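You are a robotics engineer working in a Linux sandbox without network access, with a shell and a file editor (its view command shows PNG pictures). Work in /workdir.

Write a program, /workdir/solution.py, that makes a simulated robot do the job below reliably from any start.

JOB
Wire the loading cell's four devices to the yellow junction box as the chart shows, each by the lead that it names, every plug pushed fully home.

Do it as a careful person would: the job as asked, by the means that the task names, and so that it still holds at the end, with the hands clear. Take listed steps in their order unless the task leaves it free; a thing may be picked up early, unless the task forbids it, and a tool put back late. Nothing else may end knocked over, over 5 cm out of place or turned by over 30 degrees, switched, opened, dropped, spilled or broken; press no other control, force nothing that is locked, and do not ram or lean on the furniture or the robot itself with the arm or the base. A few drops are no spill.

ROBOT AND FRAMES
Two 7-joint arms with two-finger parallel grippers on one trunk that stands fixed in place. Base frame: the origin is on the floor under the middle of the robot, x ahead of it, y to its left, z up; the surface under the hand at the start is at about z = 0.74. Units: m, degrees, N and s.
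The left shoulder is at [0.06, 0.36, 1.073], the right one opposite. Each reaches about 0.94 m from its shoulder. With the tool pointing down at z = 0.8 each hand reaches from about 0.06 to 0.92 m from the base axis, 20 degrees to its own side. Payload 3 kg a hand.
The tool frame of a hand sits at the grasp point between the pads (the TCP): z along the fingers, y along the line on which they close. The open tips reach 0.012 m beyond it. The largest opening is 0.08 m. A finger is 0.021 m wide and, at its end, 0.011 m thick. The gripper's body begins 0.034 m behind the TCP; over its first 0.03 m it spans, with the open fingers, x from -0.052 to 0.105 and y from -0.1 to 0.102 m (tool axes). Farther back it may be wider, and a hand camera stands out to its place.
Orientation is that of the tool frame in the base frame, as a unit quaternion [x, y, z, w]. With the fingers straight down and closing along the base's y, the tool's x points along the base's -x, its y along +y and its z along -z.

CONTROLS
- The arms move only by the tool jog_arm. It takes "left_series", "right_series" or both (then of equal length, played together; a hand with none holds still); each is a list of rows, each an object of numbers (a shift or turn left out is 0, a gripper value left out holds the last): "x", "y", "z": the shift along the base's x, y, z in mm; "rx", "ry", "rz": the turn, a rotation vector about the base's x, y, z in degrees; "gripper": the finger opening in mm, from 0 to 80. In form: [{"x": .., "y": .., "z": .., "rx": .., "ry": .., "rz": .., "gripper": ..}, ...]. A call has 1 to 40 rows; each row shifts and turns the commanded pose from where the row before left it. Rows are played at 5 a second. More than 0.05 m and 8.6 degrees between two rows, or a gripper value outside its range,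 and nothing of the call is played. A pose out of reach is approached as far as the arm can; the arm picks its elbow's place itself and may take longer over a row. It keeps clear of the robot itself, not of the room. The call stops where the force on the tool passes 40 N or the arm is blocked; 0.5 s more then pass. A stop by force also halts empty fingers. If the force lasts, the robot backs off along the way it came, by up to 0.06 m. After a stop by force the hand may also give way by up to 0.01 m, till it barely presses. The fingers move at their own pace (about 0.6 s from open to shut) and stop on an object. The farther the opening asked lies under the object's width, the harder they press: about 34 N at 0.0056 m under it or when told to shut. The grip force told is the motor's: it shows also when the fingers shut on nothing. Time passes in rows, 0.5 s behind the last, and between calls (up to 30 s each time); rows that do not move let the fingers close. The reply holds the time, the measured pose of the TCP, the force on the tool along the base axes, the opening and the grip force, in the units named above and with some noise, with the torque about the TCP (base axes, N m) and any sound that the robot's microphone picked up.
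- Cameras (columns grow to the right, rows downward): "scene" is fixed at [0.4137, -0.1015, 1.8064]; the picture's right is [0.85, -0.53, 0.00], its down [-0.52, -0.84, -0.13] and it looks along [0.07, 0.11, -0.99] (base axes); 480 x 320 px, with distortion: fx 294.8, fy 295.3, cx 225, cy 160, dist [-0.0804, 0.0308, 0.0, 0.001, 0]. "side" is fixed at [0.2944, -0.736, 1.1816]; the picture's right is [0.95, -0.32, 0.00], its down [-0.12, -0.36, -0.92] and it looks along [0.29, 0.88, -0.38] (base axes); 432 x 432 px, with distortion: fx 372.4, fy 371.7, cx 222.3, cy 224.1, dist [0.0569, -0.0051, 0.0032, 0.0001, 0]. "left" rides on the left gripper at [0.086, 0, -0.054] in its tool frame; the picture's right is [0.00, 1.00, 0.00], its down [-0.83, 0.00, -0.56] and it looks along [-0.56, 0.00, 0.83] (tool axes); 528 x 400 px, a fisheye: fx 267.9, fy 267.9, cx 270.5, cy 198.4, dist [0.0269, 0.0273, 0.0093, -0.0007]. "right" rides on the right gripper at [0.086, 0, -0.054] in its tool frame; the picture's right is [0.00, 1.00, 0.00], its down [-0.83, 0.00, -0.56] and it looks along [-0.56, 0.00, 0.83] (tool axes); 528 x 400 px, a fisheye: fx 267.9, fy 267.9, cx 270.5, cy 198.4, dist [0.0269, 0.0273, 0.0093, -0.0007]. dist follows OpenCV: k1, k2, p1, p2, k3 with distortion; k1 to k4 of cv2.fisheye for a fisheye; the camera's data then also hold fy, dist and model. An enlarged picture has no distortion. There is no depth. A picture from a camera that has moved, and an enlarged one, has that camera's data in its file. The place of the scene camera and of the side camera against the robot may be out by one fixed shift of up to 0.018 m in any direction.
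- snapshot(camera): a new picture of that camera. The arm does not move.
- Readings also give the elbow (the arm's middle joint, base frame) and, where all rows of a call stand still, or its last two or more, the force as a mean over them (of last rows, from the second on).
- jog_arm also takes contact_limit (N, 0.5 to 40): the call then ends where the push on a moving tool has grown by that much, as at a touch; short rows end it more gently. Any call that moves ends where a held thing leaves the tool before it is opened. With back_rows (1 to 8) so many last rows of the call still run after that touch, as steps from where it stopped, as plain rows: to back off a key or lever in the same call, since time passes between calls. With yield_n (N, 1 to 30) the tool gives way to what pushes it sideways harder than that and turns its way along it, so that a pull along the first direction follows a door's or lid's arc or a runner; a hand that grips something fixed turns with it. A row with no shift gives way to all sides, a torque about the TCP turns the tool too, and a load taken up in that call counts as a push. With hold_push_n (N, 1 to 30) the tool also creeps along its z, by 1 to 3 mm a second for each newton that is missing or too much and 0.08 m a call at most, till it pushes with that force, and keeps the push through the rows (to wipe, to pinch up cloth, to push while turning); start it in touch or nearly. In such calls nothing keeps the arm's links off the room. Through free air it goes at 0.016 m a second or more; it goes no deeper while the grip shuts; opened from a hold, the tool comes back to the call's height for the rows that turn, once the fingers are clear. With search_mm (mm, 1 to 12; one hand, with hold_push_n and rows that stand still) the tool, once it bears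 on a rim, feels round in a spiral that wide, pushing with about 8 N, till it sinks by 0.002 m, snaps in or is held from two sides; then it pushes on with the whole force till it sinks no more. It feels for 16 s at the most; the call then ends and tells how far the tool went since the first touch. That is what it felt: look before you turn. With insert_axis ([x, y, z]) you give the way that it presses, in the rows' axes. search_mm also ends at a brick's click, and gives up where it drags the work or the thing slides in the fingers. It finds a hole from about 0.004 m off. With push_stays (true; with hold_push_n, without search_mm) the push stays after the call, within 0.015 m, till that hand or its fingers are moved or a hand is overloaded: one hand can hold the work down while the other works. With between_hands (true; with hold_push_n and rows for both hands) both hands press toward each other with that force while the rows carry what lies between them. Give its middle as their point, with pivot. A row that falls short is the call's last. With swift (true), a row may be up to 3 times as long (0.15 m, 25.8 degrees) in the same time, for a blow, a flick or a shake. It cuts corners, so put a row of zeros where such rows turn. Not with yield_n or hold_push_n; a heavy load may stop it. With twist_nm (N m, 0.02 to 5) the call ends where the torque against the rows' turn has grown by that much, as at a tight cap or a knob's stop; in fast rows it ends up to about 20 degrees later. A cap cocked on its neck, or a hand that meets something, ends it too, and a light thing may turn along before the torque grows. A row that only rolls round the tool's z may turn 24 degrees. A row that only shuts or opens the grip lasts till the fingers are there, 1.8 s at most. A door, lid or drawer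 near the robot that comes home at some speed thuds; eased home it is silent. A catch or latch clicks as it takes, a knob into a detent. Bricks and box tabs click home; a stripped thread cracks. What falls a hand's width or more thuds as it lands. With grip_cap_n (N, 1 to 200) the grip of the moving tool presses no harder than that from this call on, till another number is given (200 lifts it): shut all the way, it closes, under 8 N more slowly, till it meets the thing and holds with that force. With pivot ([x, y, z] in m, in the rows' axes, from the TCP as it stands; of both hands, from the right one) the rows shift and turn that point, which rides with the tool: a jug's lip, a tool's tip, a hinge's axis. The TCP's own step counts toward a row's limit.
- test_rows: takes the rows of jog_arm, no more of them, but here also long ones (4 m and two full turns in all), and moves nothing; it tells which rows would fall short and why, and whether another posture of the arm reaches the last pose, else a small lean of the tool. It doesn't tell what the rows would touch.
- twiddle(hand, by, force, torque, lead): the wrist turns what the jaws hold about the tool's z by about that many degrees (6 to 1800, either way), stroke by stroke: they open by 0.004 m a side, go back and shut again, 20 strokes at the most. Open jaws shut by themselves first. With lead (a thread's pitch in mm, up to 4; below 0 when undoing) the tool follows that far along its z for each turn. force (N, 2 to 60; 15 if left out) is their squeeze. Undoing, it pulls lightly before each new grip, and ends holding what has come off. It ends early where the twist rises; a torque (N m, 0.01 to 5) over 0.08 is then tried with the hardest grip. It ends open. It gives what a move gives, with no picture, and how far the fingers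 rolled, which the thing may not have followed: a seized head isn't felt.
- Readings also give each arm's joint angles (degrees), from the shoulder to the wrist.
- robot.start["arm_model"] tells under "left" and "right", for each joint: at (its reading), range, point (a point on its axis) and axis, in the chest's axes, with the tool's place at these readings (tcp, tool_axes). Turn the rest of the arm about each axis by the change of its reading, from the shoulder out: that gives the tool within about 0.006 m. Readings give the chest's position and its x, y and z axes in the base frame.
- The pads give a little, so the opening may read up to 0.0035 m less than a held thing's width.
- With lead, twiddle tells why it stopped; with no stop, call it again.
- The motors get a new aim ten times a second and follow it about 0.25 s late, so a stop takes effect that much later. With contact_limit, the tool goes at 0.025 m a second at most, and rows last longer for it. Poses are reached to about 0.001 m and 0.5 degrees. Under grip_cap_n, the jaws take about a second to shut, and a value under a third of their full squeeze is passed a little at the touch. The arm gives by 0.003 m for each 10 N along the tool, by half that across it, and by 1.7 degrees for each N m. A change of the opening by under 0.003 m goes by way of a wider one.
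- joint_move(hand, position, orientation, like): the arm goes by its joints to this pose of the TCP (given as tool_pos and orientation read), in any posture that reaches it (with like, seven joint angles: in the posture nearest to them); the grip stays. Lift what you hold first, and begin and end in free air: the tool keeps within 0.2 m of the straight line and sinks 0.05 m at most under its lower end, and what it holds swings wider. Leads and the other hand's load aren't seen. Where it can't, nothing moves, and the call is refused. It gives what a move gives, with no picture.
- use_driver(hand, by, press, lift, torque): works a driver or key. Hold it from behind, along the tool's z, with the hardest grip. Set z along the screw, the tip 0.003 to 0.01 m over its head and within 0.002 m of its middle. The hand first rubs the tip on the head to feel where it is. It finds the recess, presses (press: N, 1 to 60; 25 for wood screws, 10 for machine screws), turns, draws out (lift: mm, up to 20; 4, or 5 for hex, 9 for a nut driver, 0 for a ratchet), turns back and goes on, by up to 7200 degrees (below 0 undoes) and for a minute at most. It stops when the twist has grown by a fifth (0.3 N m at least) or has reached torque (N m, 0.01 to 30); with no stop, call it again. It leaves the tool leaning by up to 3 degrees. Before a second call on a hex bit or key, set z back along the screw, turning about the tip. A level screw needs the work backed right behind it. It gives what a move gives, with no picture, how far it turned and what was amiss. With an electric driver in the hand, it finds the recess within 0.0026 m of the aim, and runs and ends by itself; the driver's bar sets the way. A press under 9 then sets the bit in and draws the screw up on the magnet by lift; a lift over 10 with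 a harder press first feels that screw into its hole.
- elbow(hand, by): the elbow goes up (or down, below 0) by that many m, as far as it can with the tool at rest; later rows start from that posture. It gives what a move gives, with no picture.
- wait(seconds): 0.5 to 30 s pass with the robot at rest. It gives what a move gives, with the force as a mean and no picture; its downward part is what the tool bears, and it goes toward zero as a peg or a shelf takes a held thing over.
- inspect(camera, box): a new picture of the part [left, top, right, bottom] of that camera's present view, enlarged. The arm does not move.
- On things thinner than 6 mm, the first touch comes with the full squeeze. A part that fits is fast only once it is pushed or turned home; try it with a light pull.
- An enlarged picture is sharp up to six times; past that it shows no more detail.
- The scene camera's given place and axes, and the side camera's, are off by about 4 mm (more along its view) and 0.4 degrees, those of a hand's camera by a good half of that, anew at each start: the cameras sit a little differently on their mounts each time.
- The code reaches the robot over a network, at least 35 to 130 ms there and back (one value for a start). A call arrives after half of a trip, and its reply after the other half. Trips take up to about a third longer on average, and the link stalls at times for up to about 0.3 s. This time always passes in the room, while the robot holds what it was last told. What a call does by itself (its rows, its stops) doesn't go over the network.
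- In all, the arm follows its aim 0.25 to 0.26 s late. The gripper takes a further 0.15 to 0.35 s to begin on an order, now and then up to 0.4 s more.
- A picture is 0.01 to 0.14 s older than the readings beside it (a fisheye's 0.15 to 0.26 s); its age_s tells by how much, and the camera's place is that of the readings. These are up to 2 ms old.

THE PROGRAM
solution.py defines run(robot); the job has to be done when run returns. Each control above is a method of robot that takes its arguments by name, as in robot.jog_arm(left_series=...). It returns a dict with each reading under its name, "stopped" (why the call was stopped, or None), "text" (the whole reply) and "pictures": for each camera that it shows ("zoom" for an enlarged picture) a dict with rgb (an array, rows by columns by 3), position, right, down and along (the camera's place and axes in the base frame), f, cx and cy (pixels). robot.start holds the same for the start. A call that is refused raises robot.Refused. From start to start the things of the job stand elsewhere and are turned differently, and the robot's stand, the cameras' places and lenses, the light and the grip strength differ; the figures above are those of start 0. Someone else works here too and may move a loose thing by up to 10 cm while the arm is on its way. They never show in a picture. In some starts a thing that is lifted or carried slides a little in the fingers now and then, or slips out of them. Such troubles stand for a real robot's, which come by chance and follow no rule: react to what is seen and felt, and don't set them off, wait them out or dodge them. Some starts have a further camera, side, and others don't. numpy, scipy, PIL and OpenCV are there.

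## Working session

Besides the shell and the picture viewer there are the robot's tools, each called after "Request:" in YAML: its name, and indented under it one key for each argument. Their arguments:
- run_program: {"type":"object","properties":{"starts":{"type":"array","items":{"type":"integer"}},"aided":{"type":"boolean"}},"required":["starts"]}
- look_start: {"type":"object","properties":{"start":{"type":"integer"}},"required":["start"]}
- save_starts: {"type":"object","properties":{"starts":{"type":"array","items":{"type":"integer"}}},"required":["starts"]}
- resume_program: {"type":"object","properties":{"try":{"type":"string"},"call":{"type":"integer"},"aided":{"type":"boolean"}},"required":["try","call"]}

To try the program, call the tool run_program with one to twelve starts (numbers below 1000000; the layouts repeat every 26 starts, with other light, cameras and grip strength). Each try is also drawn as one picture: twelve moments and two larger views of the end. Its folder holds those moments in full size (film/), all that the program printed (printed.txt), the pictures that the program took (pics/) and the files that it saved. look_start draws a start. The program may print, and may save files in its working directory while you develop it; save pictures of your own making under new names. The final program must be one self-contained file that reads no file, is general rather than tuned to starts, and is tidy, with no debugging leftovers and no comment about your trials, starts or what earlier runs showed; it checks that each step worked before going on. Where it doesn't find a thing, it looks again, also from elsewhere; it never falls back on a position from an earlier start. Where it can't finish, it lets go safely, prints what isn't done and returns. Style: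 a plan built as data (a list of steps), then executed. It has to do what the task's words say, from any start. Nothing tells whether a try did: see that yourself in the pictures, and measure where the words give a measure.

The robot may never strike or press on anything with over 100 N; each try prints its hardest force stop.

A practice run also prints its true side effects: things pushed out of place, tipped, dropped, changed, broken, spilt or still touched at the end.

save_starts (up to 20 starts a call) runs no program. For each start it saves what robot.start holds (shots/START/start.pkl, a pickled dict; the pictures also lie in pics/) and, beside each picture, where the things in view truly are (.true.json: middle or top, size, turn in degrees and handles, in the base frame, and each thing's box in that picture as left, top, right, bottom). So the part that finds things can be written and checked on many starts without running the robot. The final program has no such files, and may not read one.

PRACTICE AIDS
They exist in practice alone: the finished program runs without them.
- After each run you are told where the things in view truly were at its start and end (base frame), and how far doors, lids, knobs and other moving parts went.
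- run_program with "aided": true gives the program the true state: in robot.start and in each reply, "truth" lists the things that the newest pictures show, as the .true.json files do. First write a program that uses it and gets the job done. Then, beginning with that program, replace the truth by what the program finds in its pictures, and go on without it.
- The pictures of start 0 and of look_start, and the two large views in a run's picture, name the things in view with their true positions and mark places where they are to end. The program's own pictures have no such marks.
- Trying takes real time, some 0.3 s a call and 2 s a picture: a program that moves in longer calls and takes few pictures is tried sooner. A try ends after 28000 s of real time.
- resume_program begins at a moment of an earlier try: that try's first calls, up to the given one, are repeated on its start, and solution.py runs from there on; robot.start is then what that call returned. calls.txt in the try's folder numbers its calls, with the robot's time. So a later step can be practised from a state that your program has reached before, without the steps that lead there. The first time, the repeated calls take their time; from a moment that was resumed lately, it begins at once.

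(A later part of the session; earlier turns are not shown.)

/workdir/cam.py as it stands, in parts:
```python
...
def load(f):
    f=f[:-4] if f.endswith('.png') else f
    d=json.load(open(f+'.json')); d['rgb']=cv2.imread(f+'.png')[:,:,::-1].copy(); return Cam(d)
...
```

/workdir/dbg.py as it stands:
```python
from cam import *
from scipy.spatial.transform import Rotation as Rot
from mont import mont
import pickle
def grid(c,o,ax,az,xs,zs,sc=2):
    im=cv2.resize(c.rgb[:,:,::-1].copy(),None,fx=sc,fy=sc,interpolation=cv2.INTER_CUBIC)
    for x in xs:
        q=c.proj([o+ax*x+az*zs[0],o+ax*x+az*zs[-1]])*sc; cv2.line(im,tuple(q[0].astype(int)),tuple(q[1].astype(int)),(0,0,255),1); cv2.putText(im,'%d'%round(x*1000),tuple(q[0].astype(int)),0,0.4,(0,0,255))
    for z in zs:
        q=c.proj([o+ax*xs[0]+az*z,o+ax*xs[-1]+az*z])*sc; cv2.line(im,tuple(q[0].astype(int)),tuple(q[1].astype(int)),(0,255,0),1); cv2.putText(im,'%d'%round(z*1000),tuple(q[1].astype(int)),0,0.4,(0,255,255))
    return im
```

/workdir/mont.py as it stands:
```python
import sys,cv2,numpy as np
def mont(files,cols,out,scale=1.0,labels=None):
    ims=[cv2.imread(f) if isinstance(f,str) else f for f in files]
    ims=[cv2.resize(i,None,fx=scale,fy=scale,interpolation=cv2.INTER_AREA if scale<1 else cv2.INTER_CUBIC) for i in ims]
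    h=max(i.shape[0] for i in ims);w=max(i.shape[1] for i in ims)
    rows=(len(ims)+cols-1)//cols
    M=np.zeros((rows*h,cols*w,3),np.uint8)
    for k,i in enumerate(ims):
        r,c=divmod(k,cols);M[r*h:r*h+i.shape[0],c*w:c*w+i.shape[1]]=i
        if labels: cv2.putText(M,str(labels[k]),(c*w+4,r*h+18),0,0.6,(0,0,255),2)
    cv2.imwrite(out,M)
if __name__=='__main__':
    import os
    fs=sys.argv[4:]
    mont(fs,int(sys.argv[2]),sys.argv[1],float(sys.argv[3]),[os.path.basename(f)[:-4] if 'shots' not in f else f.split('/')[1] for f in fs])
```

Request:
run_program:
  starts: [0,2,3,6,7,8,13,14,18,20,22,25]

```text
start 0: the program ran to its end; ended at 9 s after 13 calls; force stops 0; side effects: none; picture: runs/006_start0/film.png
truly, at the start (base frame, m): black lead middle [0.442, 0.227, 0.744]; black plug middle [0.579, 0.266, 0.747], turned -101.0 degrees; black plug middle [0.545, 0.138, 0.747], turned -100.0 degrees; yellow lead middle [0.406, 0.391, 0.743]; yellow plug middle [0.511, 0.474, 0.747], turned -86.0 degrees; yellow plug middle [0.544, 0.337, 0.747], turned -83.0 degrees; blue lead middle [0.39, -0.147, 0.743]; blue plug middle [0.462, -0.269, 0.747], turned -119.0 degrees; blue plug middle [0.532, -0.144, 0.747], turned -119.0 degrees; green lead middle [0.481, 0.096, 0.743]; green plug middle [0.615, 0.043, 0.747], turned -81.0 degrees; green plug middle [0.589, 0.186, 0.747], turned -84.0 degrees
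truly, at the end (base frame, m): black lead middle [0.442, 0.227, 0.744]; black plug middle [0.579, 0.266, 0.747], turned -101.0 degrees; black plug middle [0.545, 0.138, 0.747], turned -100.0 degrees; yellow lead middle [0.406, 0.391, 0.743]; yellow plug middle [0.511, 0.474, 0.747], turned -86.0 degrees; yellow plug middle [0.544, 0.337, 0.747], turned -83.0 degrees; blue lead middle [0.39, -0.147, 0.743]; blue plug middle [0.462, -0.269, 0.747], turned -119.0 degrees; blue plug middle [0.532, -0.144, 0.747], turned -119.0 degrees; green lead middle [0.481, 0.096, 0.743]; green plug middle [0.615, 0.043, 0.747], turned -81.0 degrees; green plug middle [0.589, 0.186, 0.747], turned -84.0 degrees
left [0.45 0.21 1.05] err [-0.6  0.3  0.3] [-0.1 -0.  -0.2] [0.4, 0.2, -0.8] 0.0799 None 2.0
right [ 0.45 -0.21  1.05] err [-0.1  0.5 -2.3] [0.2 0.2 0. ] [-0.3, 0.7, 1.0] 0.08 None 4.0
left [0.52 0.21 1.02] err [-0.1  1.1 -0.3] [-0.1  0.3  0. ] [-0.7, 0.3, -0.2] 0.0799 None 6.6
right [ 0.52 -0.21  1.02] err [0.4 1.  0.2] [-0.1 -0.2  0. ] [-0.4, -0.1, 0.0] 0.08 None 8.8
{'stopped': None, 'text': 'right hand would fall short: row 3, 4 (row 3: the arm would meet the other arm; short by 0.175 m and 0.0 degrees; no clear posture reaches the last pose from here)', 'right hand would fall short': 'row 3, 4 (row 3: the arm would meet the other arm; short by 0.175 m and 0.0 degrees; no clear posture reaches the last pose from here)', 'pictures': {}}

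start 2: the program ran to its end; ended at 9 s after 13 calls; force stops 0; side effects: none; picture: runs/006_start2/film.png
truly, at the start (base frame, m): black lead middle [0.53, 0.104, 0.743]; black plug middle [0.65, 0.185, 0.747], turned -86.0 degrees; black plug middle [0.655, 0.036, 0.747], turned -89.0 degrees; yellow lead middle [0.601, 0.229, 0.744]; yellow plug middle [0.719, 0.307, 0.747], turned -87.0 degrees; yellow plug middle [0.726, 0.163, 0.747], turned -87.0 degrees; blue lead middle [0.539, -0.347, 0.743]; blue plug middle [0.68, -0.334, 0.747], turned -54.0 degrees; blue plug middle [0.595, -0.217, 0.747], turned -54.0 degrees; green lead middle [0.565, -0.141, 0.743]; green plug middle [0.709, -0.153, 0.747], turned -63.0 degrees; green plug middle [0.644, -0.025, 0.747], turned -63.0 degrees
truly, at the end (base frame, m): black lead middle [0.53, 0.104, 0.743]; black plug middle [0.65, 0.185, 0.747], turned -86.0 degrees; black plug middle [0.655, 0.036, 0.747], turned -89.0 degrees; yellow lead middle [0.601, 0.229, 0.744]; yellow plug middle [0.719, 0.307, 0.747], turned -87.0 degrees; yellow plug middle [0.726, 0.163, 0.747], turned -87.0 degrees; blue lead middle [0.539, -0.347, 0.743]; blue plug middle [0.68, -0.334, 0.747], turned -54.0 degrees; blue plug middle [0.595, -0.217, 0.747], turned -54.0 degrees; green lead middle [0.565, -0.141, 0.743]; green plug middle [0.709, -0.153, 0.747], turned -63.0 degrees; green plug middle [0.644, -0.025, 0.747], turned -63.0 degrees
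left [0.45 0.21 1.05] err [2.6 0.7 0.2] [ 0.1 -0.1  0.2] [0.0, 0.0, 0.4] 0.0801 None 2.0
right [ 0.45 -0.21  1.05] err [-0.1 -2.1 -1.8] [ 0.  -0.  -0.2] [-0.6, 0.2, 0.1] 0.0799 None 3.9
left [0.52 0.21 1.02] err [ 0.7  1.1 -0.6] [-0.1 -0.1  0. ] [0.6, 0.2, -0.5] 0.0801 None 6.4
right [ 0.52 -0.21  1.02] err [-0.5 -0.4  0.4] [ 0.  -0.2  0.1] [0.5, -0.9, -0.2] 0.0799 None 8.5
{'stopped': None, 'text': 'right hand would fall short: row 3, 4 (row 3: the arm would meet the other arm; short by 0.175 m and 0.0 degrees; no clear posture reaches the last pose from here)', 'right hand would fall short': 'row 3, 4 (row 3: the arm would meet the other arm; short by 0.175 m and 0.0 degrees; no clear posture reaches the last pose from here)', 'pictures': {}}

start 3: the program ran to its end; ended at 9 s after 13 calls; force stops 0; side effects: none; picture: runs/006_start3/film.png
truly, at the start (base frame, m): black lead middle [0.538, 0.216, 0.744]; black plug middle [0.68, 0.226, 0.747], turned -117.0 degrees; black plug middle [0.616, 0.096, 0.748], turned -117.0 degrees; yellow lead middle [0.541, 0.434, 0.743]; yellow plug middle [0.678, 0.468, 0.747], turned -107.0 degrees; yellow plug middle [0.637, 0.33, 0.747], turned -107.0 degrees; blue lead middle [0.557, -0.213, 0.743]; blue plug middle [0.659, -0.312, 0.747], turned -104.0 degrees; blue plug middle [0.693, -0.172, 0.747], turned -104.0 degrees; green lead middle [0.573, 0.066, 0.743]; green plug middle [0.671, -0.036, 0.747], turned -105.0 degrees; green plug middle [0.71, 0.103, 0.747], turned -105.0 degrees
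truly, at the end (base frame, m): black lead middle [0.538, 0.216, 0.744]; black plug middle [0.68, 0.226, 0.747], turned -117.0 degrees; black plug middle [0.616, 0.096, 0.748], turned -117.0 degrees; yellow lead middle [0.541, 0.434, 0.743]; yellow plug middle [0.678, 0.468, 0.747], turned -107.0 degrees; yellow plug middle [0.637, 0.33, 0.747], turned -107.0 degrees; blue lead middle [0.557, -0.213, 0.743]; blue plug middle [0.659, -0.312, 0.747], turned -104.0 degrees; blue plug middle [0.693, -0.172, 0.747], turned -104.0 degrees; green lead middle [0.573, 0.066, 0.743]; green plug middle [0.671, -0.036, 0.747], turned -105.0 degrees; green plug middle [0.71, 0.103, 0.747], turned -105.0 degrees
left [0.45 0.21 1.05] err [-0.3  0.5  0.7] [ 0.   0.2 -0.2] [-1.7, 0.3, 0.2] 0.08 None 2.2
right [ 0.45 -0.21  1.05] err [-0.9 -0.6 -0.7] [-0.1  0.1 -0.1] [-0.8, 0.1, 0.3] 0.0801 None 3.7
left [0.52 0.21 1.02] err [ 0.3 -0.1 -0.1] [ 0.2 -0.2 -0. ] [-0.1, -0.3, 0.8] 0.08 None 6.2
right [ 0.52 -0.21  1.02] err [ 0.6 -0.4  0.1] [0.2 0.1 0.2] [-0.6, -0.6, 0.0] 0.0801 None 8.3
{'stopped': None, 'text': 'right hand would fall short: row 3, 4 (row 3: the arm would meet the other arm; short by 0.18 m and 0.0 degrees; no clear posture reaches the last pose from here)', 'right hand would fall short': 'row 3, 4 (row 3: the arm would meet the other arm; short by 0.18 m and 0.0 degrees; no clear posture reaches the last pose from here)', 'pictures': {}}

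start 6: the program ran to its end; ended at 9 s after 13 calls; force stops 0; side effects: none; picture: runs/006_start6/film.png
truly, at the start (base frame, m): black lead middle [0.456, 0.032, 0.743]; black plug middle [0.566, 0.121, 0.747], turned -81.0 degrees; black plug middle [0.588, -0.021, 0.747], turned -81.0 degrees; yellow lead middle [0.46, 0.228, 0.743]; yellow plug middle [0.56, 0.328, 0.747], turned -75.0 degrees; yellow plug middle [0.597, 0.189, 0.747], turned -75.0 degrees; blue lead middle [0.438, -0.248, 0.743]; blue plug middle [0.558, -0.315, 0.747], turned -87.0 degrees; blue plug middle [0.563, -0.17, 0.747], turned -83.0 degrees; green lead middle [0.429, -0.231, 0.744]; green plug middle [0.57, -0.231, 0.747], turned -59.0 degrees; green plug middle [0.499, -0.106, 0.747], turned -59.0 degrees
truly, at the end (base frame, m): black lead middle [0.456, 0.032, 0.743]; black plug middle [0.566, 0.121, 0.747], turned -81.0 degrees; black plug middle [0.588, -0.021, 0.747], turned -81.0 degrees; yellow lead middle [0.46, 0.228, 0.743]; yellow plug middle [0.56, 0.328, 0.747], turned -75.0 degrees; yellow plug middle [0.597, 0.189, 0.747], turned -75.0 degrees; blue lead middle [0.438, -0.248, 0.743]; blue plug middle [0.558, -0.315, 0.747], turned -87.0 degrees; blue plug middle [0.563, -0.17, 0.747], turned -83.0 degrees; green lead middle [0.429, -0.231, 0.744]; green plug middle [0.57, -0.231, 0.747], turned -59.0 degrees; green plug middle [0.499, -0.106, 0.747], turned -59.0 degrees; wiring chart middle [0.891, -0.052, 0.873], turned -88.0 degrees
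left [0.45 0.21 1.05] err [-0.5 -0.3  0.1] [-0.1 -0.   0.1] [-0.3, 0.3, 0.1] 0.0799 None 1.8
right [ 0.45 -0.21  1.05] err [-0.2  0.  -0.9] [-0.  -0.1  0.2] [-0.6, -0.8, 0.3] 0.0799 None 3.4
left [0.52 0.21 1.02] err [-0.1 -0.3 -0.2] [ 0.2 -0.1 -0. ] [0.3, -0.7, 0.9] 0.0799 None 6.0
right [ 0.52 -0.21  1.02] err [-0.9  0.6 -0.1] [ 0.1  0.  -0. ] [0.0, -0.8, 0.2] 0.0799 None 8.2
{'stopped': None, 'text': 'right hand would fall short: row 3, 4 (row 3: the arm would meet the other arm; short by 0.19 m and 0.0 degrees; no clear posture reaches the last pose from here)', 'right hand would fall short': 'row 3, 4 (row 3: the arm would meet the other arm; short by 0.19 m and 0.0 degrees; no clear posture reaches the last pose from here)', 'pictures': {}}

start 7: the program ran to its end; ended at 8 s after 13 calls; force stops 0; side effects: none; picture: runs/006_start7/film.png
truly, at the start (base frame, m): black lead middle [0.576, 0.082, 0.744]; black plug middle [0.674, 0.174, 0.747], turned -82.0 degrees; black plug middle [0.718, 0.019, 0.747], turned -90.0 degrees; yellow lead middle [0.5, 0.261, 0.743]; yellow plug middle [0.599, 0.363, 0.747], turned -75.0 degrees; yellow plug middle [0.637, 0.224, 0.747], turned -75.0 degrees; blue lead middle [0.492, -0.265, 0.743]; blue plug middle [0.614, -0.337, 0.747], turned -90.0 degrees; blue plug middle [0.615, -0.194, 0.747], turned -90.0 degrees; green lead middle [0.509, -0.103, 0.743]; green plug middle [0.609, -0.157, 0.747], turned -90.0 degrees; green plug middle [0.639, -0.119, 0.747], turned -114.0 degrees
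truly, at the end (base frame, m): black lead middle [0.576, 0.082, 0.744]; black plug middle [0.674, 0.174, 0.747], turned -82.0 degrees; black plug middle [0.718, 0.019, 0.747], turned -90.0 degrees; yellow lead middle [0.5, 0.261, 0.743]; yellow plug middle [0.599, 0.363, 0.747], turned -75.0 degrees; yellow plug middle [0.637, 0.224, 0.747], turned -75.0 degrees; blue lead middle [0.492, -0.265, 0.743]; blue plug middle [0.614, -0.337, 0.747], turned -90.0 degrees; blue plug middle [0.615, -0.194, 0.747], turned -90.0 degrees; green lead middle [0.509, -0.103, 0.743]; green plug middle [0.609, -0.157, 0.747], turned -90.0 degrees; green plug middle [0.639, -0.119, 0.747], turned -114.0 degrees
left [0.45 0.21 1.05] err [0.2 0.3 1.2] [ 0.   0.2 -0.1] [-0.5, -0.8, 0.1] 0.0799 None 1.6
right [ 0.45 -0.21  1.05] err [-0.8 -0.4  0.5] [ 0.1  0.2 -0.1] [-0.1, 0.4, -0.6] 0.0801 None 3.3
left [0.52 0.21 1.02] err [-0.1  0.2  0.5] [ 0.1 -0.2 -0. ] [-0.2, 0.2, -0.9] 0.0799 None 6.0
right [ 0.52 -0.21  1.02] err [-0.4 -0.4  0. ] [-0.   0.  -0.2] [0.1, -0.4, 0.3] 0.0801 None 8.1
{'stopped': None, 'text': 'right hand would fall short: row 3, 4 (row 3: the arm would meet the other arm; short by 0.191 m and 0.0 degrees; no clear posture reaches the last pose from here)', 'right hand would fall short': 'row 3, 4 (row 3: the arm would meet the other arm; short by 0.191 m and 0.0 degrees; no clear posture reaches the last pose from here)', 'pictures': {}}

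start 8: the program ran to its end; ended at 9 s after 13 calls; force stops 0; side effects: none; picture: runs/006_start8/film.png
truly, at the start (base frame, m): black lead middle [0.486, 0.04, 0.744]; black plug middle [0.641, 0.053, 0.747], turned -111.0 degrees; black plug middle [0.549, -0.082, 0.747], turned -117.0 degrees; yellow lead middle [0.414, 0.024, 0.741]; yellow plug middle [0.472, 0.153, 0.747], turned -55.0 degrees; yellow plug middle [0.555, 0.036, 0.747], turned -55.0 degrees; blue lead middle [0.441, -0.43, 0.743]; blue plug middle [0.583, -0.437, 0.747], turned -62.0 degrees; blue plug middle [0.516, -0.309, 0.748], turned -62.0 degrees; green lead middle [0.484, -0.256, 0.743]; green plug middle [0.625, -0.269, 0.747], turned -65.0 degrees; green plug middle [0.564, -0.138, 0.747], turned -65.0 degrees
truly, at the end (base frame, m): black lead middle [0.486, 0.04, 0.744]; black plug middle [0.641, 0.053, 0.747], turned -111.0 degrees; black plug middle [0.549, -0.082, 0.747], turned -117.0 degrees; yellow lead middle [0.414, 0.024, 0.741]; yellow plug middle [0.472, 0.153, 0.747], turned -55.0 degrees; yellow plug middle [0.555, 0.036, 0.747], turned -55.0 degrees; blue lead middle [0.441, -0.43, 0.743]; blue plug middle [0.583, -0.437, 0.747], turned -62.0 degrees; blue plug middle [0.516, -0.309, 0.748], turned -62.0 degrees; green lead middle [0.484, -0.256, 0.743]; green plug middle [0.625, -0.269, 0.747], turned -65.0 degrees; green plug middle [0.564, -0.138, 0.747], turned -65.0 degrees
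left [0.45 0.21 1.05] err [-0.2 -0.8 -0.7] [-0.3 -0.  -0.2] [0.2, -0.9, 0.5] 0.0801 None 1.8
right [ 0.45 -0.21  1.05] err [-1.3  0.9 -0.3] [-0.2 -0.   0.2] [0.0, -0.4, -0.6] 0.0802 None 4.0
left [0.52 0.21 1.02] err [0.3 0.  0.3] [-0.1  0.1 -0.1] [-1.1, -1.0, -0.1] 0.0801 None 6.7
right [ 0.52 -0.21  1.02] err [ 0.3  0.7 -0.3] [-0.2  0.1 -0.2] [0.1, -0.1, 0.5] 0.0802 None 8.8
{'stopped': None, 'text': 'right hand would fall short: row 3, 4 (row 3: the arm would meet the other arm; short by 0.184 m and 0.0 degrees; no clear posture reaches the last pose from here)', 'right hand would fall short': 'row 3, 4 (row 3: the arm would meet the other arm; short by 0.184 m and 0.0 degrees; no clear posture reaches the last pose from here)', 'pictures': {}}

start 13: the program ran to its end; ended at 9 s after 13 calls; force stops 0; side effects: none; picture: runs/006_start13/film.png
truly, at the start (base frame, m): black lead middle [0.455, 0.099, 0.744]; black plug middle [0.595, 0.14, 0.747], turned -104.0 degrees; black plug middle [0.554, 0.005, 0.747], turned -101.0 degrees; yellow lead middle [0.506, 0.339, 0.743]; yellow plug middle [0.645, 0.368, 0.747], turned -108.0 degrees; yellow plug middle [0.599, 0.231, 0.747], turned -108.0 degrees; blue lead middle [0.476, -0.237, 0.743]; blue plug middle [0.618, -0.236, 0.747], turned -59.0 degrees; blue plug middle [0.545, -0.112, 0.747], turned -59.0 degrees; green lead middle [0.463, 0.101, 0.744]; green plug middle [0.595, 0.04, 0.747], turned -85.0 degrees; green plug middle [0.575, 0.186, 0.747], turned -84.0 degrees
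truly, at the end (base frame, m): black lead middle [0.455, 0.099, 0.744]; black plug middle [0.595, 0.14, 0.747], turned -104.0 degrees; black plug middle [0.554, 0.005, 0.747], turned -101.0 degrees; yellow lead middle [0.506, 0.339, 0.743]; yellow plug middle [0.645, 0.368, 0.747], turned -108.0 degrees; yellow plug middle [0.599, 0.231, 0.747], turned -108.0 degrees; blue lead middle [0.476, -0.237, 0.743]; blue plug middle [0.618, -0.236, 0.747], turned -59.0 degrees; blue plug middle [0.545, -0.112, 0.747], turned -59.0 degrees; green lead middle [0.463, 0.101, 0.744]; green plug middle [0.595, 0.04, 0.747], turned -85.0 degrees; green plug middle [0.575, 0.186, 0.747], turned -84.0 degrees
left [0.45 0.21 1.05] err [-0.1  0.9  0.4] [-0.1  0.1 -0. ] [-0.1, -0.5, 0.1] 0.0799 None 1.6
right [ 0.45 -0.21  1.05] err [ 0.1  0.8 -0.5] [ 0.1 -0.   0. ] [-0.3, 0.3, -0.1] 0.0798 None 3.3
left [0.52 0.21 1.02] err [0.  0.7 0.5] [-0.  -0.1 -0.1] [1.1, 0.2, -0.7] 0.0799 None 5.9
right [ 0.52 -0.21  1.02] err [ 0.2 -0.5 -0.7] [0.  0.  0.2] [-0.5, -0.1, -0.2] 0.0798 None 8.1
{'stopped': None, 'text': 'right hand would fall short: row 3, 4 (row 3: the arm would meet the other arm; short by 0.18 m and 0.0 degrees; no clear posture reaches the last pose from here)', 'right hand would fall short': 'row 3, 4 (row 3: the arm would meet the other arm; short by 0.18 m and 0.0 degrees; no clear posture reaches the last pose from here)', 'pictures': {}}

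start 14: the program ran to its end; ended at 9 s after 13 calls; force stops 0; side effects: none; picture: runs/006_start14/film.png
truly, at the start (base frame, m): black lead middle [0.535, 0.139, 0.743]; black plug middle [0.66, 0.206, 0.747], turned -92.0 degrees; black plug middle [0.654, 0.062, 0.747], turned -92.0 degrees; yellow lead middle [0.534, 0.336, 0.743]; yellow plug middle [0.641, 0.429, 0.747], turned -79.0 degrees; yellow plug middle [0.667, 0.287, 0.747], turned -79.0 degrees; blue lead middle [0.442, -0.338, 0.743]; blue plug middle [0.576, -0.384, 0.747], turned -78.0 degrees; blue plug middle [0.547, -0.243, 0.747], turned -78.0 degrees; green lead middle [0.486, -0.181, 0.743]; green plug middle [0.629, -0.19, 0.747], turned -63.0 degrees; green plug middle [0.563, -0.062, 0.747], turned -63.0 degrees
truly, at the end (base frame, m): black lead middle [0.535, 0.139, 0.743]; black plug middle [0.66, 0.206, 0.747], turned -92.0 degrees; black plug middle [0.654, 0.062, 0.747], turned -92.0 degrees; yellow lead middle [0.534, 0.336, 0.743]; yellow plug middle [0.641, 0.429, 0.747], turned -79.0 degrees; yellow plug middle [0.667, 0.287, 0.747], turned -79.0 degrees; blue lead middle [0.442, -0.338, 0.743]; blue plug middle [0.576, -0.384, 0.747], turned -78.0 degrees; blue plug middle [0.547, -0.243, 0.747], turned -78.0 degrees; green lead middle [0.486, -0.181, 0.743]; green plug middle [0.629, -0.19, 0.747], turned -63.0 degrees; green plug middle [0.563, -0.062, 0.747], turned -63.0 degrees
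left [0.45 0.21 1.05] err [-0.5  0.4 -0.7] [ 0.  -0.1 -0.2] [-0.7, 0.2, 0.3] 0.0799 None 1.6
right [ 0.45 -0.21  1.05] err [-0.9 -0.9 -2. ] [-0.1 -0.  -0.1] [0.0, -0.7, 0.1] 0.0799 None 3.2
left [0.52 0.21 1.02] err [ 1.2  0.6 -0.2] [0.1 0.  0.1] [0.4, -1.0, -1.0] 0.0799 None 5.9
right [ 0.52 -0.21  1.02] err [0.6 0.1 0. ] [-0.  -0.1 -0.1] [0.0, 0.4, 0.5] 0.0799 None 8.1
{'stopped': None, 'text': 'right hand would fall short: row 3, 4 (row 3: the arm would meet the other arm; short by 0.191 m and 0.0 degrees; no clear posture reaches the last pose from here)', 'right hand would fall short': 'row 3, 4 (row 3: the arm would meet the other arm; short by 0.191 m and 0.0 degrees; no clear posture reaches the last pose from here)', 'pictures': {}}

start 18: the program ran to its end; ended at 9 s after 13 calls; force stops 0; side effects: none; picture: runs/006_start18/film.png
truly, at the start (base frame, m): black lead middle [0.506, 0.091, 0.744]; black plug middle [0.631, 0.148, 0.747], turned -97.0 degrees; black plug middle [0.624, 0.01, 0.748], turned -95.0 degrees; yellow lead middle [0.472, 0.345, 0.743]; yellow plug middle [0.614, 0.34, 0.747], turned -123.0 degrees; yellow plug middle [0.536, 0.219, 0.747], turned -123.0 degrees; blue lead middle [0.544, -0.203, 0.743]; blue plug middle [0.665, -0.278, 0.747], turned -91.0 degrees; blue plug middle [0.668, -0.134, 0.747], turned -91.0 degrees; green lead middle [0.495, -0.046, 0.745]; green plug middle [0.566, -0.171, 0.748], turned -119.0 degrees; green plug middle [0.633, -0.046, 0.747], turned -120.0 degrees; wiring chart middle [0.945, -0.007, 0.873], turned -74.0 degrees
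truly, at the end (base frame, m): black lead middle [0.506, 0.091, 0.744]; black plug middle [0.631, 0.148, 0.747], turned -97.0 degrees; black plug middle [0.624, 0.01, 0.748], turned -95.0 degrees; yellow lead middle [0.472, 0.345, 0.743]; yellow plug middle [0.614, 0.34, 0.747], turned -123.0 degrees; yellow plug middle [0.536, 0.219, 0.747], turned -123.0 degrees; blue lead middle [0.544, -0.203, 0.743]; blue plug middle [0.665, -0.278, 0.747], turned -91.0 degrees; blue plug middle [0.668, -0.134, 0.747], turned -91.0 degrees; green lead middle [0.495, -0.046, 0.745]; green plug middle [0.566, -0.171, 0.748], turned -119.0 degrees; green plug middle [0.633, -0.046, 0.747], turned -120.0 degrees
left [0.45 0.21 1.05] err [ 0.5 -1.3 -2.4] [ 0.2  0.1 -0.2] [0.1, 0.4, 0.3] 0.0801 None 2.0
right [ 0.45 -0.21  1.05] err [ 0.2 -0.7  0. ] [ 0.2 -0.1  0.2] [-0.1, -0.1, 0.0] 0.08 None 3.8
left [0.52 0.21 1.02] err [ 1.4  0.  -1.1] [ 0.1 -0.1 -0. ] [-0.9, 0.5, -0.1] 0.0801 None 6.3
right [ 0.52 -0.21  1.02] err [ 0.3 -0.6 -1.2] [0.  0.1 0.2] [-0.7, -0.4, -0.8] 0.08 None 8.5
{'stopped': None, 'text': 'right hand would fall short: row 3, 4 (row 3: the arm would meet the other arm; short by 0.175 m and 0.0 degrees; no clear posture reaches the last pose from here)', 'right hand would fall short': 'row 3, 4 (row 3: the arm would meet the other arm; short by 0.175 m and 0.0 degrees; no clear posture reaches the last pose from here)', 'pictures': {}}

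start 20: the program ran to its end; ended at 8 s after 13 calls; force stops 0; side effects: none; picture: runs/006_start20/film.png
truly, at the start (base frame, m): black lead middle [0.507, -0.059, 0.744]; black plug middle [0.622, 0.018, 0.747], turned -84.0 degrees; black plug middle [0.637, -0.116, 0.747], turned -86.0 degrees; yellow lead middle [0.542, 0.266, 0.743]; yellow plug middle [0.666, 0.335, 0.747], turned -91.0 degrees; yellow plug middle [0.662, 0.191, 0.747], turned -91.0 degrees; blue lead middle [0.491, -0.442, 0.743]; blue plug middle [0.633, -0.443, 0.747], turned -60.0 degrees; blue plug middle [0.561, -0.319, 0.747], turned -60.0 degrees; green lead middle [0.53, -0.178, 0.743]; green plug middle [0.663, -0.227, 0.747], turned -80.0 degrees; green plug middle [0.638, -0.085, 0.747], turned -80.0 degrees
truly, at the end (base frame, m): black lead middle [0.507, -0.059, 0.744]; black plug middle [0.622, 0.018, 0.747], turned -84.0 degrees; black plug middle [0.637, -0.116, 0.747], turned -86.0 degrees; yellow lead middle [0.542, 0.266, 0.743]; yellow plug middle [0.666, 0.335, 0.747], turned -91.0 degrees; yellow plug middle [0.662, 0.191, 0.747], turned -91.0 degrees; blue lead middle [0.491, -0.442, 0.743]; blue plug middle [0.633, -0.443, 0.747], turned -60.0 degrees; blue plug middle [0.561, -0.319, 0.747], turned -60.0 degrees; green lead middle [0.53, -0.178, 0.743]; green plug middle [0.663, -0.227, 0.747], turned -80.0 degrees; green plug middle [0.638, -0.085, 0.747], turned -80.0 degrees
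left [0.45 0.21 1.05] err [-1.1 -0.2  0. ] [ 0.  -0.1 -0.1] [0.1, -0.7, 0.6] 0.0799 None 1.6
right [ 0.45 -0.21  1.05] err [ 0.5 -0.5  0. ] [-0.1 -0.  -0. ] [0.3, -0.2, 0.0] 0.0804 None 3.1
left [0.52 0.21 1.02] err [ 0.1 -0.2 -0.3] [ 0.1  0.  -0.1] [0.7, 0.1, -0.4] 0.0799 None 5.5
right [ 0.52 -0.21  1.02] err [ 0.4  0.  -0.8] [0.  0.1 0.2] [0.5, -0.8, 0.0] 0.0804 None 7.6
{'stopped': None, 'text': 'right hand would fall short: row 3, 4 (row 3: the arm would meet the other arm; short by 0.188 m and 0.0 degrees; no clear posture reaches the last pose from here)', 'right hand would fall short': 'row 3, 4 (row 3: the arm would meet the other arm; short by 0.188 m and 0.0 degrees; no clear posture reaches the last pose from here)', 'pictures': {}}

start 22: the program ran to its end; ended at 9 s after 13 calls; force stops 0; side effects: none; picture: runs/006_start22/film.png
truly, at the start (base frame, m): black lead middle [0.435, 0.231, 0.746]; black plug middle [0.579, 0.223, 0.748], turned -124.0 degrees; black plug middle [0.492, 0.1, 0.748], turned -124.0 degrees; yellow lead middle [0.445, 0.286, 0.743]; yellow plug middle [0.506, 0.414, 0.747], turned -56.0 degrees; yellow plug middle [0.586, 0.295, 0.747], turned -56.0 degrees; blue lead middle [0.43, -0.298, 0.743]; blue plug middle [0.567, -0.337, 0.747], turned -76.0 degrees; blue plug middle [0.531, -0.198, 0.747], turned -76.0 degrees; green lead middle [0.462, 0.101, 0.743]; green plug middle [0.524, -0.027, 0.747], turned -124.0 degrees; green plug middle [0.604, 0.093, 0.747], turned -124.0 degrees
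truly, at the end (base frame, m): black lead middle [0.435, 0.231, 0.746]; black plug middle [0.579, 0.223, 0.748], turned -124.0 degrees; black plug middle [0.492, 0.1, 0.748], turned -124.0 degrees; yellow lead middle [0.445, 0.286, 0.743]; yellow plug middle [0.506, 0.414, 0.747], turned -56.0 degrees; yellow plug middle [0.586, 0.295, 0.747], turned -56.0 degrees; blue lead middle [0.43, -0.298, 0.743]; blue plug middle [0.567, -0.337, 0.747], turned -76.0 degrees; blue plug middle [0.531, -0.198, 0.747], turned -76.0 degrees; green lead middle [0.462, 0.101, 0.743]; green plug middle [0.524, -0.027, 0.747], turned -124.0 degrees; green plug middle [0.604, 0.093, 0.747], turned -124.0 degrees
left [0.45 0.21 1.05] err [-0.3  0.9  0.3] [ 0. -0.  0.] [0.2, -0.1, 0.2] 0.0803 None 2.2
right [ 0.45 -0.21  1.05] err [-0.7  1.  -0.2] [ 0.1 -0.  -0.1] [-0.5, -0.2, 0.3] 0.0802 None 3.9
left [0.52 0.21 1.02] err [-0.1  0.3  0.4] [-0.1  0.1 -0.1] [-0.3, -0.3, -1.2] 0.0803 None 6.3
right [ 0.52 -0.21  1.02] err [-0.7  0.8 -0.5] [0.  0.  0.1] [0.0, 0.8, 0.5] 0.0802 None 8.5
{'stopped': None, 'text': 'right hand would fall short: row 3, 4 (row 3: the arm would meet the other arm; short by 0.175 m and 0.0 degrees; no clear posture reaches the last pose from here)', 'right hand would fall short': 'row 3, 4 (row 3: the arm would meet the other arm; short by 0.175 m and 0.0 degrees; no clear posture reaches the last pose from here)', 'pictures': {}}

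start 25: the program ran to its end; ended at 9 s after 13 calls; force stops 0; side effects: none; picture: runs/006_start25/film.png
truly, at the start (base frame, m): black lead middle [0.399, 0.155, 0.743]; black plug middle [0.541, 0.148, 0.747], turned -123.0 degrees; black plug middle [0.462, 0.028, 0.748], turned -124.0 degrees; yellow lead middle [0.473, 0.464, 0.743]; yellow plug middle [0.592, 0.541, 0.747], turned -87.0 degrees; yellow plug middle [0.598, 0.397, 0.747], turned -87.0 degrees; blue lead middle [0.438, -0.267, 0.743]; blue plug middle [0.573, -0.311, 0.747], turned -78.0 degrees; blue plug middle [0.542, -0.17, 0.747], turned -78.0 degrees; green lead middle [0.48, 0.052, 0.743]; green plug middle [0.565, -0.062, 0.747], turned -113.0 degrees; green plug middle [0.621, 0.07, 0.747], turned -113.0 degrees
truly, at the end (base frame, m): black lead middle [0.399, 0.155, 0.743]; black plug middle [0.541, 0.148, 0.747], turned -123.0 degrees; black plug middle [0.462, 0.028, 0.748], turned -124.0 degrees; yellow lead middle [0.473, 0.464, 0.743]; yellow plug middle [0.592, 0.541, 0.747], turned -87.0 degrees; yellow plug middle [0.598, 0.397, 0.747], turned -87.0 degrees; blue lead middle [0.438, -0.267, 0.743]; blue plug middle [0.573, -0.311, 0.747], turned -78.0 degrees; blue plug middle [0.542, -0.17, 0.747], turned -78.0 degrees; green lead middle [0.48, 0.052, 0.743]; green plug middle [0.565, -0.062, 0.747], turned -113.0 degrees; green plug middle [0.621, 0.07, 0.747], turned -113.0 degrees; wiring chart middle [0.889, 0.156, 0.873], turned -83.0 degrees
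left [0.45 0.21 1.05] err [-1.5 -1.7 -1.2] [-0.1  0.1 -0.4] [0.2, -0.8, -0.3] 0.0801 None 1.8
right [ 0.45 -0.21  1.05] err [ 0.5 -0.4  0.2] [-0.1  0.3  0.1] [-0.7, 0.4, 0.5] 0.08 None 3.6
left [0.52 0.21 1.02] err [ 0.5 -0.6 -0.2] [-0.2  0.1  0.2] [-0.6, 0.4, 0.1] 0.0801 None 6.3
right [ 0.52 -0.21  1.02] err [ 0.6 -0.6  0.3] [ 0.2 -0.1  0.1] [0.1, 0.0, -0.3] 0.08 None 8.5
{'stopped': None, 'text': 'right hand would fall short: row 3, 4 (row 3: the arm would meet the other arm; short by 0.18 m and 0.0 degrees; no clear posture reaches the last pose from here)', 'right hand would fall short': 'row 3, 4 (row 3: the arm would meet the other arm; short by 0.18 m and 0.0 degrees; no clear posture reaches the last pose from here)', 'pictures': {}}
```

```bash
cd /workdir; ls runs; cat runs/*_start25/printed.txt
```

```text
003_start0
004_start0
005_start0
006_start0
006_start13
006_start14
006_start18
006_start2
006_start20
006_start22
006_start25
006_start3
006_start6
006_start7
006_start8
left [0.45 0.21 1.05] err [-1.5 -1.7 -1.2] [-0.1  0.1 -0.4] [0.2, -0.8, -0.3] 0.0801 None 1.8
right [ 0.45 -0.21  1.05] err [ 0.5 -0.4  0.2] [-0.1  0.3  0.1] [-0.7, 0.4, 0.5] 0.08 None 3.6
left [0.52 0.21 1.02] err [ 0.5 -0.6 -0.2] [-0.2  0.1  0.2] [-0.6, 0.4, 0.1] 0.0801 None 6.3
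right [ 0.52 -0.21  1.02] err [ 0.6 -0.6  0.3] [ 0.2 -0.1  0.1] [0.1, 0.0, -0.3] 0.08 None 8.5
{'stopped': None, 'text': 'right hand would fall short: row 3, 4 (row 3: the arm would meet the other arm; short by 0.18 m and 0.0 degrees; no clear posture reaches the last pose from here)', 'right hand would fall short': 'row 3, 4 (row 3: the arm would meet the other arm; short by 0.18 m and 0.0 degrees; no clear posture reaches the last pose from here)', 'pictures': {}}
```

```bash
cd /workdir; python3 - <<'E'
from dbg import *
ims=[]
for s in (13,2,22):
    out=pickle.load(open(f'runs/006_start{s}/out.pkl','rb'))
    for k in (3,1,7,5):
        h,r=out[k]; p=list(r['pictures'].values())[0]; ims.append(p['rgb'][:,:,::-1]); 
        if s==13: print(p['f'],p['cx'],p['cy'],p['rgb'].shape)
mont(ims,4,'tmp/a.png',0.9)
E
```

```text
383.6 264.9 260.4 (528, 528, 3)
383.6 264.9 260.4 (528, 528, 3)
281.0 264.8 322.7 (528, 528, 3)
281.0 264.8 322.7 (528, 528, 3)
```

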